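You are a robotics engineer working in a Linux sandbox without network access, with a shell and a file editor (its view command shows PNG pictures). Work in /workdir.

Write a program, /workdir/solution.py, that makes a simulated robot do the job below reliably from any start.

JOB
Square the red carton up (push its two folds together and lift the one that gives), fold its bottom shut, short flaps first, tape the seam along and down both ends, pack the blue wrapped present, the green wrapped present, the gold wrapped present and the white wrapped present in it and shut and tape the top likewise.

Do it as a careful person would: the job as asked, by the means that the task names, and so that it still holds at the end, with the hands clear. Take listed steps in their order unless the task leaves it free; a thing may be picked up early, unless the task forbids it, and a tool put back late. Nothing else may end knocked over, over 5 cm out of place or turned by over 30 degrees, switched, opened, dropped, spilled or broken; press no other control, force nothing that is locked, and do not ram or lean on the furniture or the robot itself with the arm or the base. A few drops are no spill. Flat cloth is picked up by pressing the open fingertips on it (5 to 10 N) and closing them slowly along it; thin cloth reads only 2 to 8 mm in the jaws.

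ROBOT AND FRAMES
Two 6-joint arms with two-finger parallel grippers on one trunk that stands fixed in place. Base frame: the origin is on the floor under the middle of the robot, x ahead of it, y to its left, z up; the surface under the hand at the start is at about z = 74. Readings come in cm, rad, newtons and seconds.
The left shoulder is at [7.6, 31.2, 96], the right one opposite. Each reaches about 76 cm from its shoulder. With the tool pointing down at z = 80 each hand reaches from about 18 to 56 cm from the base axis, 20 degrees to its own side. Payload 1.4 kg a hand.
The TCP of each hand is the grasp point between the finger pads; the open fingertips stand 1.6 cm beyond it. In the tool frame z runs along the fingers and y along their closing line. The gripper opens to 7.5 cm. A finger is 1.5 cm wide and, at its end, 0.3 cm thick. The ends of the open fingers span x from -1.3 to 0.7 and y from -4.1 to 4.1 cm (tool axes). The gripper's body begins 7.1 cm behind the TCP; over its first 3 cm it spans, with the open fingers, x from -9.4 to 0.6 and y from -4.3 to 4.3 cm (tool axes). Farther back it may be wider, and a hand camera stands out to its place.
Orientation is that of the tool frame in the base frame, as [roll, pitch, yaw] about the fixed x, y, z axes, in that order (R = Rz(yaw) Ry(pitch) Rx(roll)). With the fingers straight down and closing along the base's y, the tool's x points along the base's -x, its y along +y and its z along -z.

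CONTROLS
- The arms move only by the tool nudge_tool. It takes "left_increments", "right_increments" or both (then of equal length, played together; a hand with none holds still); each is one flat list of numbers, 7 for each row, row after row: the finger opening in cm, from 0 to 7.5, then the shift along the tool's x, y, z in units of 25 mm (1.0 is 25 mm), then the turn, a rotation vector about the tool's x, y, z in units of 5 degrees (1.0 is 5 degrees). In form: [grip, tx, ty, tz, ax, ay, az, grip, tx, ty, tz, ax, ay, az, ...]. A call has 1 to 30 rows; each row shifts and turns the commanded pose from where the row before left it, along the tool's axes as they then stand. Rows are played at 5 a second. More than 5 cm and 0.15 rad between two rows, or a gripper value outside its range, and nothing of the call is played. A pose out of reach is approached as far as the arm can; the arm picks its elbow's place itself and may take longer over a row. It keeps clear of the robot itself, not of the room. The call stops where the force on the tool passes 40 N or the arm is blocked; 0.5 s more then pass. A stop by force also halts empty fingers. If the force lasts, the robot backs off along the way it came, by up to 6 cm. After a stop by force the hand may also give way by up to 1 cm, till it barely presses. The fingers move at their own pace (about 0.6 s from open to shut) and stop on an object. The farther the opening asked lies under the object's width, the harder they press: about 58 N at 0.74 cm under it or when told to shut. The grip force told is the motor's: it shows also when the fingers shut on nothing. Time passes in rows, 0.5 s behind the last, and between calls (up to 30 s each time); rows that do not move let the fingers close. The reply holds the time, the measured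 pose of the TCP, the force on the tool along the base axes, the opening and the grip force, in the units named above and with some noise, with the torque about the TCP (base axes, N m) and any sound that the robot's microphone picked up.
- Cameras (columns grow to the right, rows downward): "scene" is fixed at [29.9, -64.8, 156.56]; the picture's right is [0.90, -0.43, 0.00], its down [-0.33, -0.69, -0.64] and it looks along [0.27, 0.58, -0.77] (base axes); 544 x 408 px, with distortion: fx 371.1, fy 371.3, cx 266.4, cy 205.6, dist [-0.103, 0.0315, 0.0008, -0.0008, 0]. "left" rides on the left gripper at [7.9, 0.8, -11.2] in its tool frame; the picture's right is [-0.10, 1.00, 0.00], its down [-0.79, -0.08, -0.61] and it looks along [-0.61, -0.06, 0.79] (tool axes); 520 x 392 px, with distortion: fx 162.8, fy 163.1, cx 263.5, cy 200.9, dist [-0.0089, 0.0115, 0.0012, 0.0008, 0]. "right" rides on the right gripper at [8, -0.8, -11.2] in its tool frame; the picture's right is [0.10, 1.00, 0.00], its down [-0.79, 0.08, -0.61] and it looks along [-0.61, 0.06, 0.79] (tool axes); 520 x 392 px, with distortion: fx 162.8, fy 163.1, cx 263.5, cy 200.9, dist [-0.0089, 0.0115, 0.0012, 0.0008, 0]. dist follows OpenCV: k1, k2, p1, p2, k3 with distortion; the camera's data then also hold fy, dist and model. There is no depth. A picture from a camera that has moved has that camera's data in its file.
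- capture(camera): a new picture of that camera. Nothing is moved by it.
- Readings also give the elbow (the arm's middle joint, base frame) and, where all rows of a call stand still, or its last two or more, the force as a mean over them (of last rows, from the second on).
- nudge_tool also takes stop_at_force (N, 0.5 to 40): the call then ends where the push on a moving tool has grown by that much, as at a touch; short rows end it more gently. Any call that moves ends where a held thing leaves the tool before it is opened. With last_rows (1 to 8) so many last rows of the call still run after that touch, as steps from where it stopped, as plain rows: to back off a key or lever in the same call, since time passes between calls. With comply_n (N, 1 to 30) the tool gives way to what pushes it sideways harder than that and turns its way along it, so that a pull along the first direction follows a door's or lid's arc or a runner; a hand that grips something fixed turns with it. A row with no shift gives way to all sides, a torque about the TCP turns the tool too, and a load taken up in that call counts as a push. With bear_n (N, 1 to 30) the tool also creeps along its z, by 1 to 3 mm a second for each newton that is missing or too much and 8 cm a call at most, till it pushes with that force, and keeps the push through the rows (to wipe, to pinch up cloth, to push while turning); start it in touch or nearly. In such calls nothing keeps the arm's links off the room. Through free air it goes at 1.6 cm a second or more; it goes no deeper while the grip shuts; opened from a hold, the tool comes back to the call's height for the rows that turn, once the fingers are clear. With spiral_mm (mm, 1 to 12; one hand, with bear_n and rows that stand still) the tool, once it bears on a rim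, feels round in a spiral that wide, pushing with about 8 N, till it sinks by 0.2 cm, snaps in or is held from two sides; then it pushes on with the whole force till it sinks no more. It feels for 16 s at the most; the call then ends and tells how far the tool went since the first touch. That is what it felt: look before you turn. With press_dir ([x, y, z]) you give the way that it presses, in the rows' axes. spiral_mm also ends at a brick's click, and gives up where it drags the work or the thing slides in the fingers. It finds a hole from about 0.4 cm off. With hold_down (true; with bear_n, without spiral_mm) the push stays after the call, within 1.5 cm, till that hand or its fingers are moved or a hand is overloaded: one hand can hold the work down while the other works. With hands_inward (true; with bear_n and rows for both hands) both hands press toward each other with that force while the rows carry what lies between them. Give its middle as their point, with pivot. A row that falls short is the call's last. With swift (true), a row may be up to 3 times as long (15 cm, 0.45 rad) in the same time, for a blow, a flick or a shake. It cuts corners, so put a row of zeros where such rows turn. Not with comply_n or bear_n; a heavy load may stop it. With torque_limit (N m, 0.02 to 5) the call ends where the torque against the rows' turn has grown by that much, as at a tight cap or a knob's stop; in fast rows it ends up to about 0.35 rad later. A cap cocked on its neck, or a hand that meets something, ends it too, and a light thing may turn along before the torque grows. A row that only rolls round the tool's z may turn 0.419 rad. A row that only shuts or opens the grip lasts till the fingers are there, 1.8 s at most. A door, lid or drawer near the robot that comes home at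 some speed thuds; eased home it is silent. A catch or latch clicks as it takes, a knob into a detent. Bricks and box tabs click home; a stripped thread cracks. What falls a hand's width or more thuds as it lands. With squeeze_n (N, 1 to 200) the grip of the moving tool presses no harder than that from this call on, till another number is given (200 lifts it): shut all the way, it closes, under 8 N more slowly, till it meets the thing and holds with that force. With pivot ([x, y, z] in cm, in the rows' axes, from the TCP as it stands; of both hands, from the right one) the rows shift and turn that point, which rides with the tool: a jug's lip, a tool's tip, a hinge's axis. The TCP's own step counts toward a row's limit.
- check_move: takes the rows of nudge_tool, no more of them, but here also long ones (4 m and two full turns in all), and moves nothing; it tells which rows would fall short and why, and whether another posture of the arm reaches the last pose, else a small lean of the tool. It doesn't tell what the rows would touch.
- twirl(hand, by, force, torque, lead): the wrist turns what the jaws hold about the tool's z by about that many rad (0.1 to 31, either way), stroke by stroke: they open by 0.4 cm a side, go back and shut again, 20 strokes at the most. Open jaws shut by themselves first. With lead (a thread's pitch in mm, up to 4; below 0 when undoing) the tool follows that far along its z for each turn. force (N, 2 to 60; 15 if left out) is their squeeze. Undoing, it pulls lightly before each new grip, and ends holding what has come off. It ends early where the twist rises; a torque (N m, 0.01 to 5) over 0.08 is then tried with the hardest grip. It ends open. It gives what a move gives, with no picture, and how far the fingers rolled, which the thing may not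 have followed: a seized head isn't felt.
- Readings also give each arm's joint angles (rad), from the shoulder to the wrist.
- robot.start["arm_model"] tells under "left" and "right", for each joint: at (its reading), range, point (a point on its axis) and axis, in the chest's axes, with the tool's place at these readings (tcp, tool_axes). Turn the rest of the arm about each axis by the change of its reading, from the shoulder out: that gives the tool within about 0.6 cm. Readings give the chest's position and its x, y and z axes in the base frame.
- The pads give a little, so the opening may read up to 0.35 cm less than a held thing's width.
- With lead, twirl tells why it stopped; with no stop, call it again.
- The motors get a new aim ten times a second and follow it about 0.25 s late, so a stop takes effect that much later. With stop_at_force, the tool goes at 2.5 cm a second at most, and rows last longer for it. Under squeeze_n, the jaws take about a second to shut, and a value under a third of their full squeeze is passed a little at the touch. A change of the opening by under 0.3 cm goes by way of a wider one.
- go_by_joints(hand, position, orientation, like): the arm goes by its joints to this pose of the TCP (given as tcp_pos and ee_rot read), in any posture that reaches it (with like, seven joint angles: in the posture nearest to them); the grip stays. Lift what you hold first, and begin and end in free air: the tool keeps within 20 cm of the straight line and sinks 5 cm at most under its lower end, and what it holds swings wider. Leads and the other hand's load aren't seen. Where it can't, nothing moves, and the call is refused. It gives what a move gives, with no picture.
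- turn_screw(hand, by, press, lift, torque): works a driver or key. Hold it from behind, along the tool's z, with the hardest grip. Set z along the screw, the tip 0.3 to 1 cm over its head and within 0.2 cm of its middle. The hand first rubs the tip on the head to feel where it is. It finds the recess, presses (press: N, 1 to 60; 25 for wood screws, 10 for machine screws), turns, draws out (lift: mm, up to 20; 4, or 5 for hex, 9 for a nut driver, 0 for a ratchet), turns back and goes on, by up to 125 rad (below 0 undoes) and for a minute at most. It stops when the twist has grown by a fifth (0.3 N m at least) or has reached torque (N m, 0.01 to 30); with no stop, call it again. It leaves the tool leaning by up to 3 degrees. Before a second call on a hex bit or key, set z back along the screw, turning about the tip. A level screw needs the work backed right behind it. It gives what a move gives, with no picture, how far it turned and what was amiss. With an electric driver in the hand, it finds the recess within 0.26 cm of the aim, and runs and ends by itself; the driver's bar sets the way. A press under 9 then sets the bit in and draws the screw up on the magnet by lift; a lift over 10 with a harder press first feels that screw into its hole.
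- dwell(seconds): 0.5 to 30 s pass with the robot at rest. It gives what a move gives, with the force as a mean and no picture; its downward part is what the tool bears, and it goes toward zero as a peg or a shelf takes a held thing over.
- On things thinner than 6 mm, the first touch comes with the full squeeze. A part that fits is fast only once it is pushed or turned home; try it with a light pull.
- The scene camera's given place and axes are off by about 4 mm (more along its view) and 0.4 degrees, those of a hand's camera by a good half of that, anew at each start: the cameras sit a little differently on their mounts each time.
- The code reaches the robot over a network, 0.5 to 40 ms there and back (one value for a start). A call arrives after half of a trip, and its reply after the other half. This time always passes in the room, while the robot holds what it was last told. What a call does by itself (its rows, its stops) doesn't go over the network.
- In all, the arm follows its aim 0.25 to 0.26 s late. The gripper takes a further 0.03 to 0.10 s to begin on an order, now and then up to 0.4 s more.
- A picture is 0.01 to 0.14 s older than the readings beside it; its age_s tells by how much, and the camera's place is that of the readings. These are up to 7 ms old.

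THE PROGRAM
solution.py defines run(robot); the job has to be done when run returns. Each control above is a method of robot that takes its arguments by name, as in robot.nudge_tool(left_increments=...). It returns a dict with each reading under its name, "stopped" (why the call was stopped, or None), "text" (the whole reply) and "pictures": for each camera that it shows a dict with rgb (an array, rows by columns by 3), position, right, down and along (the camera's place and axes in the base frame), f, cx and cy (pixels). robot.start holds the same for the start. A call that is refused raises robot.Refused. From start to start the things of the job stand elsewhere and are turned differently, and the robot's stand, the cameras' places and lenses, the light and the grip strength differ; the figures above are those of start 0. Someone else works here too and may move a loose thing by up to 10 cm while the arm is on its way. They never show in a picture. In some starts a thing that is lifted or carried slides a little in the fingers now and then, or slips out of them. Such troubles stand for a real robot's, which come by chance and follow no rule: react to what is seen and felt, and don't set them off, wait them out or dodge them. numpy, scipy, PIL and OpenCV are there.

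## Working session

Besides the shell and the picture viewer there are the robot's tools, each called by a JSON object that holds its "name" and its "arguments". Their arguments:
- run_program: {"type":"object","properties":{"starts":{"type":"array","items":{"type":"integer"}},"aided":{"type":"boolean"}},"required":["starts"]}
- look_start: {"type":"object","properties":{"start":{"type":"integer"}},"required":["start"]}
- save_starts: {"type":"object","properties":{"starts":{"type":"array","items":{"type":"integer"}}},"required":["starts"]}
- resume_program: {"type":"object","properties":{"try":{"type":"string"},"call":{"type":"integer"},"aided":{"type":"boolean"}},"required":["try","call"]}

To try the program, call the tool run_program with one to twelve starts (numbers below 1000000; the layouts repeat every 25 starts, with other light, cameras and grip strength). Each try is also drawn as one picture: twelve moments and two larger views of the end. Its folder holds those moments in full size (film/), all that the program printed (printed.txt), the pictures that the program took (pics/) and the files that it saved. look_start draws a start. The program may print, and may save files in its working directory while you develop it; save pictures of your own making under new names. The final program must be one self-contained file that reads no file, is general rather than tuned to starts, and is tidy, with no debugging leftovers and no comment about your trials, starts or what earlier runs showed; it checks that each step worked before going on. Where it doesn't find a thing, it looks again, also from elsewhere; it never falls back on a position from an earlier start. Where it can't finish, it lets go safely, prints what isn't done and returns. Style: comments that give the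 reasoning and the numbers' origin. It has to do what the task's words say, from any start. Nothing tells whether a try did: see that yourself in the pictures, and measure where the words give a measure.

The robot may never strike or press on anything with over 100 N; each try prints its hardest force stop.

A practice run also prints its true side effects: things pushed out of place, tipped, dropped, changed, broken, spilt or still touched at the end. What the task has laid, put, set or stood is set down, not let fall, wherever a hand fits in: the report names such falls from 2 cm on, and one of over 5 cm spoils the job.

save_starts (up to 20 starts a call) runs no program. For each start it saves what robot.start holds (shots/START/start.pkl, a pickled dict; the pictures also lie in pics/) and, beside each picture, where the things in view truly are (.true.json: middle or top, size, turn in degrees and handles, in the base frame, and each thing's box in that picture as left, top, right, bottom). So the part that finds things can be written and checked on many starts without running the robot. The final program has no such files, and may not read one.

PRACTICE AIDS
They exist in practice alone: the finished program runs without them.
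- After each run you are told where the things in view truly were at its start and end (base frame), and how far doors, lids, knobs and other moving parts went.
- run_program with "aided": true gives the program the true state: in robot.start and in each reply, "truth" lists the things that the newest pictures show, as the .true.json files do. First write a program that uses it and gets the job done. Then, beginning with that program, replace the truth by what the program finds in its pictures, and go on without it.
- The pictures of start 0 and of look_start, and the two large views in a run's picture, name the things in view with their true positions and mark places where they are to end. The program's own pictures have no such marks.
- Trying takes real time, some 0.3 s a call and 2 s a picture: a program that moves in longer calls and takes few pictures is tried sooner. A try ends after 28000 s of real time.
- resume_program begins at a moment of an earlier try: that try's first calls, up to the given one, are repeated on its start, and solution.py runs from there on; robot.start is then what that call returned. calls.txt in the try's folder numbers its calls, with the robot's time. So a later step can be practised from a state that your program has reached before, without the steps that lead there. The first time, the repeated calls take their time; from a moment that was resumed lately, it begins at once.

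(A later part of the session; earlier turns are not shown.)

View /workdir/runs/052_start101/film.png

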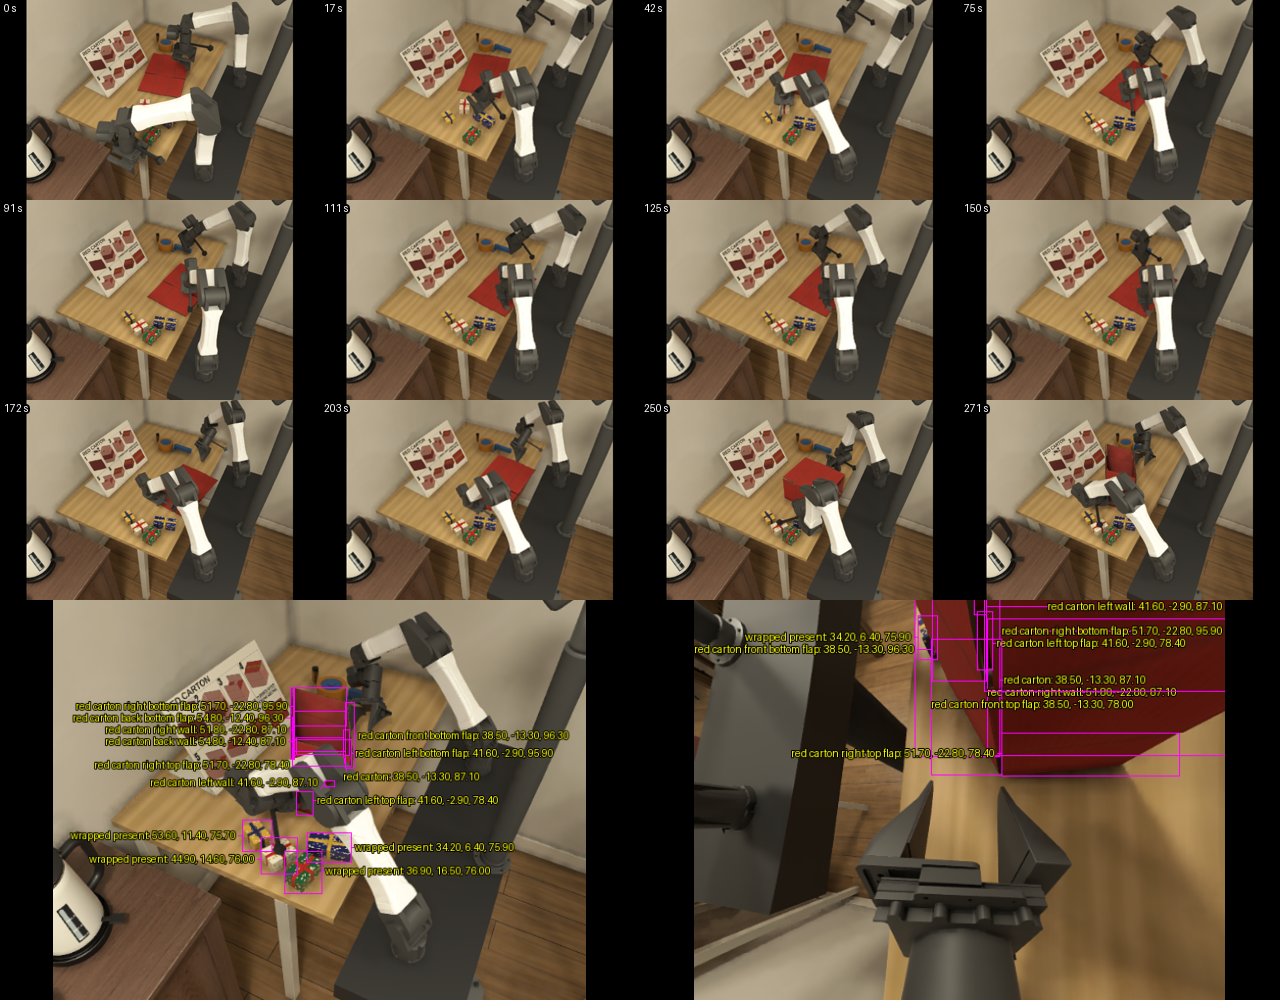

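```bash
cd /workdir && wc -l src/*.py && cat src/a_geom.py src/b_arm.py
```

```text
   97 src/a_geom.py
  309 src/b_arm.py
  328 src/c_see.py
  252 src/d_job.py
   84 src/dev.py
  249 src/e_square.py
    6 src/exp.py
  175 src/f_shut.py
  211 src/g_tape.py
  174 src/h_pack.py
 1885 total
import itertools
from collections import namedtuple

import cv2
import numpy as np
from scipy.linalg import block_diag
from scipy.ndimage import generate_binary_structure, map_coordinates, minimum_filter
from scipy.spatial import cKDTree
from scipy.spatial.transform import Rotation

# Lengths are in cm, forces in N, angles in degrees unless they are joint angles.
X, Y, Z = np.eye(3)
O = np.zeros(3)


class Trouble(Exception):
    """A step did not work."""


# ---------------------------------------------------------------- geometry
# The helpers take arrays of angles too, so that many poses are judged at once.

def col(v):
    return np.asarray(v, float)[..., None]


def norm(v):
    return np.linalg.norm(v, axis=-1)


def unit(v):
    return np.asarray(v, float) / col(norm(v))


def cos(a):
    return np.cos(np.radians(a))


def sin(a):
    return np.sin(np.radians(a))


def az(a):
    """Level unit vector at this azimuth."""
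    return X * col(cos(a)) + Y * col(sin(a))


def azimuth(v):
    return np.degrees(np.arctan2(v[..., 1], v[..., 0]))


def wrap(a, period=360):
    return (a + period / 2) % period - period / 2


def mix(a, b, t):
    return a + (b - a) * np.clip(t, 0, 1)


def rot(axis, angle):
    v = np.asarray(axis) * col(np.radians(angle))
    return Rotation.from_rotvec(v.reshape(-1, 3)).as_matrix().reshape(v.shape + (3,))


def rotvec(R):
    return Rotation.from_matrix(R).as_rotvec(degrees=True)


def frame(z, x):
    """Tool axes with the fingers along z and the flat side turned towards x."""
    z, x = np.broadcast_arrays(unit(z), x)
    x = unit(x - z * col((x * z).sum(-1)))
    return np.stack([x, np.cross(z, x), z], -1)


def aim(heading, dip, roll=0):
    """Tool axes: fingers towards heading and dipping, flat side and camera below."""
    f, c, s = az(heading), col(cos(dip)), col(sin(dip))
    z, x = f * c - Z * s, -f * s - Z * c
    return frame(z, x * col(cos(roll)) + np.cross(z, x) * col(sin(roll)))


def grid(*axes):
    return np.array(list(itertools.product(*axes)), float)


class Box:
    def __init__(self, centre, axes, size):
        self.centre, self.axes, self.half = np.array(centre, float), axes, np.array(size, float) / 2

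    def distance(self, points):
        """Negative inside."""
        d = abs((points - self.centre) @ self.axes) - self.half
        return norm(np.maximum(d, 0)) + np.minimum(d.max(-1), 0)

    def corners(self):
        return self.centre + grid(*[(-1, 1)] * 3) * self.half @ self.axes.T


# ---------------------------------------------------------------- the arms
# Link lengths and joint ranges are those of the robot's arm model.
BASE_X, BASE_Y, BASE_Z, SHOULDER, UPPER, FORE, CRANK, WRIST = 6, 30, 96, 2, 26.4, 24.5, 6, 7.4
TCP = np.array([4.4, 0, 16.63])          # from the wrist's centre, in tool axes
RANGE = np.array([[-2.58, 3.02], [-1.54, 2.06], [.03, 3.05], [-1.536, 1.536], [.035, 3.107], [-2.06, 2.06]])
STIFFNESS = np.array([80, 80, 80, 10, 10, 10]) * 100.0   # N cm/rad, from the give under load
FRICTION = np.array([60, 60, 60, 7, 7, 7.0])             # N cm
TIP = np.array([0, 0, 1.6])
CAMERA = np.array([8, 0, -11.2])
OPEN = 7.5
# The robot's own plate, mast and arm bases, with the 1 cm that its controller keeps from them.
STAND = [Box(centre, np.eye(3), size) for centre, size in (
    ([4, 0, 83], [26, 92, 8]), ([-5, 0, 125], [7, 7, 80]), ([6, 30, 93], [10, 10, 14]), ([6, -30, 93], [10, 10, 14]))]

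# Where the tool's working point shall be, the tool's axes, the opening, and the force to exert there.
Aim = namedtuple('Aim', 'x R grip force', defaults=(None, None, None, O))


def inverse(side, p, R, zero=0):
    """Joint angles for a TCP pose, counted from zero, and how far (rad) they are from their limits."""
    x, z = R[..., 0], R[..., 2]
    w = p - R @ TCP - [BASE_X, side * BASE_Y, BASE_Z]
    psi = azimuth(w)
    out, left = az(psi), az(psi + 90)
    yaw = np.arcsin(np.clip((z * left).sum(-1), -1, 1))
    dip = np.arctan2(-z[..., 2], (z * out).sum(-1))
    under = -col(np.sin(dip)) * out - col(np.cos(dip)) * Z
    roll = np.arctan2((np.cross(under, x) * z).sum(-1), (under * x).sum(-1))
    a, h = (w * out).sum(-1) - SHOULDER - WRIST * np.cos(dip), w[..., 2] + WRIST * np.sin(dip)
    span, fore = np.hypot(a, h), np.hypot(FORE, CRANK)
    bend = np.arccos(np.clip((span ** 2 - UPPER ** 2 - fore ** 2) / (2 * UPPER * fore), -1, 1))
    lean = np.arctan2(a, h) - np.arctan2(fore * np.sin(bend), UPPER + fore * np.cos(bend))
    elbow = bend + np.arctan2(CRANK, FORE)
    q = np.stack([-side * np.radians(psi), lean, elbow, dip - lean - elbow + np.pi / 2,
                  np.pi / 2 + side * yaw, -side * roll], -1) - zero
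    margin = np.minimum(q - RANGE[:, 0], RANGE[:, 1] - q).min(-1)
    return q, np.minimum(margin, (UPPER + fore - span) / 10)


def forward(side, q):
    """TCP, tool axes, and a point on each joint's axis with that axis."""
    q = np.degrees(np.moveaxis(q, -1, 0))
    out, left = az(-side * q[0]), az(90 - side * q[0])

    def leaning(a):
        return out * col(sin(a)) + Z * col(cos(a))

    base = 0 * out + [BASE_X, side * BASE_Y, BASE_Z]
    shoulder = base + SHOULDER * out
    elbow = shoulder + UPPER * leaning(q[1])
    pitch = elbow + FORE * leaning(q[1] + q[2]) + CRANK * leaning(q[1] + q[2] - 90)
    ahead, over = leaning(q[1:4].sum(0)), leaning(q[1:4].sum(0) - 90)
    wrist = pitch + WRIST * ahead
    z = ahead * col(sin(q[4])) - side * left * col(cos(q[4]))
    R = frame(z, -over * col(cos(q[5])) + side * np.cross(z, over) * col(sin(q[5])))
    return (wrist + R @ TCP, R, np.stack([base, shoulder, elbow, pitch, wrist, wrist], -2),
            np.stack([0 * z - side * Z, left, left, left, side * over, -side * z], -2))


def hand_balls(gap):
    """The gripper as balls (x, y, z, radius) in tool axes."""
    h = gap / 2
    finger = [(.1, h + .15, 1.1, .55), (-.3, h + .4, -.6, 1), (-.6, h + 1, -3.6, 1.3), (-3.2, h + 1, -3.6, 1.3),
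              (-6.5, h + 1.1, -6, 1.4), (-1, 2.7, -8.4, 1.8), (-7.8, 2.7, -8.4, 1.8)]
    body = [(-4.4, 0, -10, 3.6), (-4.4, 0, -13.5, 3.6), (-4.4, 0, -17, 4), (3.5, 0, -12, 1.2), (8.6, 0, -11.8, 2)]
    return np.array([(x, s * y, z, r) for x, y, z, r in finger for s in (1, -1)] + body)


class Arm:
    def __init__(self, bot, name, side):
        self.bot, self.name, self.side = bot, name, side
        self.at = TIP                     # the working point, in tool axes
        self.carry()
        self.grip = min(OPEN, self.gap())
        self.zero, self.offset = np.zeros(6), O      # how far the joints and the arm's base are off their readings
        self.rest()

    def gap(self):
        return self.bot.state[self.name + '_finger_gap']

    def reading(self):
        state = self.bot.state
        return (np.array(state[self.name + '_tcp_pos'], float),
                Rotation.from_euler('xyz', state[self.name + '_ee_rot']).as_matrix())

    def bearing(self, p):
        return azimuth(p - [BASE_X, self.side * BASE_Y, 0])

    def angles(self, p, R):
        """What the joints read at a true pose, and their margin."""
        return inverse(self.side, p - self.offset, R, self.zero)

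    def true(self, q):
        p, R = forward(self.side, q + self.zero)[:2]
        return p + self.offset, R

    def pose(self):
        return self.true(inverse(self.side, *self.reading())[0])

    def correct(self, zero, offset):
        """Takes on the errors that pictures have shown. The hand stays where it is."""
        q = self.angles(self.p, self.R)[0]
        self.zero, self.offset = zero, offset
        self.p, self.R = self.true(q)

    def rest(self):
        """At the start and after a stop the command is the measured pose."""
        self.command, self.force = self.reading(), O
        self.p, self.R = self.pose()

    def point(self):
        p, R = self.pose()
        return p + R @ self.at

    def aimed(self):
        return self.p + self.R @ self.at

    def joints(self):
        return inverse(self.side, self.p, self.R)[0]

    def levers(self, q, at):
        p, R, points, axes = forward(self.side, q)
        return np.cross(axes, (p + R @ at)[..., None, :] - points)

    def weight_torque(self, q):
        return self.levers(q, self.load[1]) @ Z * self.load[0]

    def pushing(self):
        """The force that the working point exerts, from how far the soft joints lag (good to 1 N)."""
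        q = inverse(self.side, *self.reading())[0]
        torque = (inverse(self.side, *self.command)[0] - q) * STIFFNESS - self.weight_torque(q)
        return np.linalg.lstsq(self.levers(q, self.at) / col(FRICTION), torque / FRICTION, rcond=None)[0]

    def balls(self, q, gap):
        """Centres and radii of balls that cover the arm, the hand and what it holds."""
        p, R, points, axes = forward(self.side, q)
        hand = np.vstack([hand_balls(gap), self.held])
        shoulder, elbow, pitch, wrist = (points[..., i, :] for i in (1, 2, 3, 4))
        over = self.side * axes[..., 4, :]
        crank = 4.5 * unit(np.cross(pitch - elbow, axes[..., 2, :]))
        links = [(wrist + 5.8 * over, 4), (pitch, 4.6), (elbow, 5.5), (mix(shoulder, elbow, .6), 4.5)]
        links += [(mix(elbow + crank, pitch, t), 4) for t in (.1, .33, .55, .78)]
        centres = np.concatenate([p[..., None, :] + hand[:, :3] @ np.swapaxes(R, -1, -2),
                                  np.stack([c for c, _ in links], -2)], -2)
        return centres, np.r_[hand[:, 3], [r for _, r in links]]

    def row(self, p, R, grip, force):
        """One row. The joints are springs, so the command leads the aim by what force and load bend them."""
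        q, margin = self.angles(p, R)
        if margin < -.15:
            raise Trouble('the %s hand cannot reach %s' % (self.name, p.round()))
        lead = (self.levers(q, self.at) @ force + self.weight_torque(q)) / STIFFNESS
        p1, R1 = forward(self.side, np.clip(q + lead, RANGE[:, 0] + .01, RANGE[:, 1] - .01))[:2]
        p0, R0 = self.command
        shift, turn = R0.T @ (p1 - p0), rotvec(R0.T @ R1)
        allowed = 1 / max(1, norm(shift) / 4.9, norm(turn) / 8.5)
        shift, turn = shift * allowed, turn * allowed
        self.command = p0 + R0 @ shift, R0 @ rot(turn, 1)
        self.p, self.R, self.grip, self.force = p, R, grip, force
        return [float(v) for v in (grip, *shift / 2.5, *turn / 5)]

    def move(self, x=None, R=None, grip=None, force=O, step=3., **options):
        return self.bot.move({self: [Aim(x, R, grip, force)]}, step, **options)

    def carry(self, balls=(), load=(0, O)):
        """Notes what the hand holds, in tool axes: balls that cover it, and its weight with the place of that."""
        self.held, self.load = np.reshape(balls, (-1, 4)), load

    def shift(self, by, **options):
        return self.move(self.aimed() + by, **options)


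class Bot:
    """Both arms, and the things that they have to keep clear of."""

    def __init__(self, robot):
        self.robot, self.state = robot, robot.start
        self.left, self.right = Arm(self, 'left', 1), Arm(self, 'right', -1)
        self.table = 74.
        self.things, self.heard = {}, ''
        self.random = np.random.default_rng(0)

    def other(self, arm):
        return self.right if arm is self.left else self.left

    def play(self, steps, **options):
        """Plays (TCP, axes, opening, force) steps. Tells whether they ran to their end."""
        for k in range(0, len(next(iter(steps.values()))), 30):
            rows = {arm.name + '_increments': [v for step in own[k:k + 30] for v in arm.row(*step)]
                    for arm, own in steps.items()}
            self.state = self.robot.nudge_tool(**rows, **options)
            self.heard += ''.join(line for line in self.state['text'].splitlines() if line.startswith('heard'))
            if self.state['stopped'] or 'out of reach' in self.state['text']:
                self.left.rest()
                self.right.rest()
                return False
        return True

    def wait(self, seconds):
        self.state = {**self.state, **self.robot.dwell(seconds=seconds)}

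    def move(self, aims, step=3., **options):
        """Straight lines through the aims, with the hands in time; step is the way per row."""
        steps = {arm: [(arm.p, arm.R, arm.grip, arm.force)] for arm in aims}
        for leg in zip(*aims.values()):
            ends, count = [], 1
            for arm, goal in zip(aims, leg):
                p0, R0, grip0, force0 = steps[arm][-1]
                x0 = p0 + R0 @ arm.at
                x, R, grip, force = (old if new is None else new
                                     for old, new in zip((x0, R0, grip0, force0), Aim(*goal)))
                turn = rotvec(R0.T @ R)
                count = max(count, norm(x - x0) / step, norm(x - R @ arm.at - p0) / step,
                            norm(turn) / min(7, 3.5 * step), norm(force - force0) / (2.5 * step))
                ends.append((arm, x0, x, R0, turn, grip, force0, force))
            for t in np.linspace(0, 1, int(np.ceil(count)) + 1)[1:]:
                for arm, x0, x, R0, turn, grip, force0, force in ends:
                    R = R0 @ rot(turn, t)
                    steps[arm].append((mix(x0, x, t) - R @ arm.at, R, grip, mix(force0, force, t)))
        return self.play({arm: own[1:] for arm, own in steps.items()}, **options)

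    def boxes(self, ignore=()):
        return [box for name, boxes in self.things.items() if name not in ignore for box in boxes]

    def clearance(self, arm, q, gap, ignore=()):
        """The least distance of the arm from the table, the things and the other arm."""
        centres, radii = arm.balls(q, gap)
        free = centres[..., 2] - self.table
        for box in self.boxes(ignore) + STAND:
            free = np.minimum(free, box.distance(centres))
        if 'arm' not in ignore:
            other = self.other(arm)
            for centre, radius in zip(*other.balls(other.joints(), other.grip)):
                free = np.minimum(free, norm(centres - centre) - radius)
        return (free - radii).min(-1)

    def route(self, arm, goal, gap):
        """Joint angles of a free way, straight or else by one or two other postures, and the room that it keeps."""
        start = arm.joints()
        ends = self.clearance(arm, np.array([start, goal]), gap)
        t = np.linspace(0, 1, 17)[:, None]

        def slack(a, b, room):
            # Close to its ends the way may be as tight as they are.
            q = a[..., None, :] + (b - a)[..., None, :] * t
            wanted = np.minimum(ends[0] - .3 + 2 * room * norm(q - start), ends[1] - .3 + 2 * room * norm(q - goal))
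            return (self.clearance(arm, q, gap) - np.minimum(room, wanted)).min(-1)

        if slack(start, goal, 3) >= 0:
            return [start, goal], 3
        # First tried are the hand drawn back or lifted from either end, then postures at random.
        p, R = forward(arm.side, np.array([start, goal]))[:2]
        off = grid((0, 5, 10), (0, 5, 10, 16), (0, 8))[:, None]
        p = p + off[..., 1:2] * Z - off[..., :1] * R[..., 2] + off[..., 2:] * arm.side * Y
        drawn = inverse(arm.side, p, np.broadcast_to(R, p.shape + (3,)))[0].reshape(-1, 6)
        # 3 cm cover the lag of an arm at full speed.
        for count, spread, room in ((0, 0, 3), (300, .25, 3), (0, 0, 1.3), (400, .3, 1.3), (600, .6, 1.3), (600, .4, .5)):
            via = np.vstack([drawn, mix(start, goal, self.random.random((count, 1))) + self.random.normal(0, spread, (count, 6))])
            via = via[((via > RANGE[:, 0] + [0, 0, .7, .1, .1, .1]) & (via < RANGE[:, 1] - [0, 0, .3, .1, .1, .1])).all(1)]
            via = via[(norm(inverse(arm.side, *forward(arm.side, via)[:2])[0] - via) < .01) & (self.clearance(arm, via, gap) > room)]
            first, last = via[slack(start, via, room) >= 0], via[slack(via, goal, room) >= 0]
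            pairs = [(a, b) for a in first for b in last]
            pairs.sort(key=lambda ab: norm(ab[0] - start) + 1.2 * norm(ab[1] - ab[0]) + norm(goal - ab[1]))
            for a, b in pairs[:60]:
                if slack(a, b, room) >= 0:
                    return [start, a, b, goal], room
        raise Trouble('no free way for the %s hand' % arm.name)

    def travel(self, arm, x, R, grip=None):
        """Takes the working point to x through free air."""
        grip = arm.grip if grip is None else grip
        goal = inverse(arm.side, x - R @ arm.at, R)[0]
        if arm.angles(x - R @ arm.at, R)[1] < -.08:
            raise Trouble('the %s hand cannot reach %s' % (arm.name, np.round(x)))
        for _ in range(2):
            way, room = self.route(arm, goal, max(grip, arm.gap()))
            steps = []
            for a, b in zip(way, way[1:]):
                p, R = forward(arm.side, mix(a, b, col(np.linspace(0, 1, 11))))[:2]
                count = 10 * max(norm(np.diff(p, axis=0)).max() / (.8 + room), abs(b - a)[3:].sum() / 1.6,
                                 norm(rotvec(R[1:] @ np.swapaxes(R[:-1], 1, 2))).max() / 7.3)
                steps += [(*forward(arm.side, mix(a, b, t))[:2], grip, O)
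                          for t in np.linspace(0, 1, int(count) + 2)[1:]]
            if self.play({arm: steps}):
                return
        raise Trouble('the %s hand was stopped on its way' % arm.name)

    def rate(self, arm, poses, gap, ignore=(), room=2.):
        """Rates many ways at once: 1 where all poses keep 0.25 rad from the joints' limits and this room, 0 at none."""
        score = 1.
        for x, R, _, force in (Aim(*pose) for pose in poses):
            p, R = np.broadcast_arrays(col(x - R @ arm.at), R)
            score = np.minimum(score, arm.angles(p[..., 0], R)[1] / .25)
            alive = score > -.5
            q = inverse(arm.side, p[alive, :, 0], R[alive])[0]
            # An arm counts as blocked once a joint gives way by 10.5 degrees.
            give = np.degrees(abs(arm.levers(q, arm.at) @ force) / STIFFNESS).max(-1)
            score[alive] = np.minimum(score[alive], np.minimum(self.clearance(arm, q, gap, ignore) / room, (10.5 - give) / 2))
        return score

    def choose(self, arm, options, poses, gap, ignore=(), cost=0, room=2.):
        """The best of the options. poses(*option) lists points and axes; it is first called with all at once."""
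        score = self.rate(arm, poses(*options.T), gap, ignore, room)
        best = np.argmax(score - cost)
        if score[best] < -.3:
            raise Trouble('no room or reach for the %s hand' % arm.name)
        return options[best]
```

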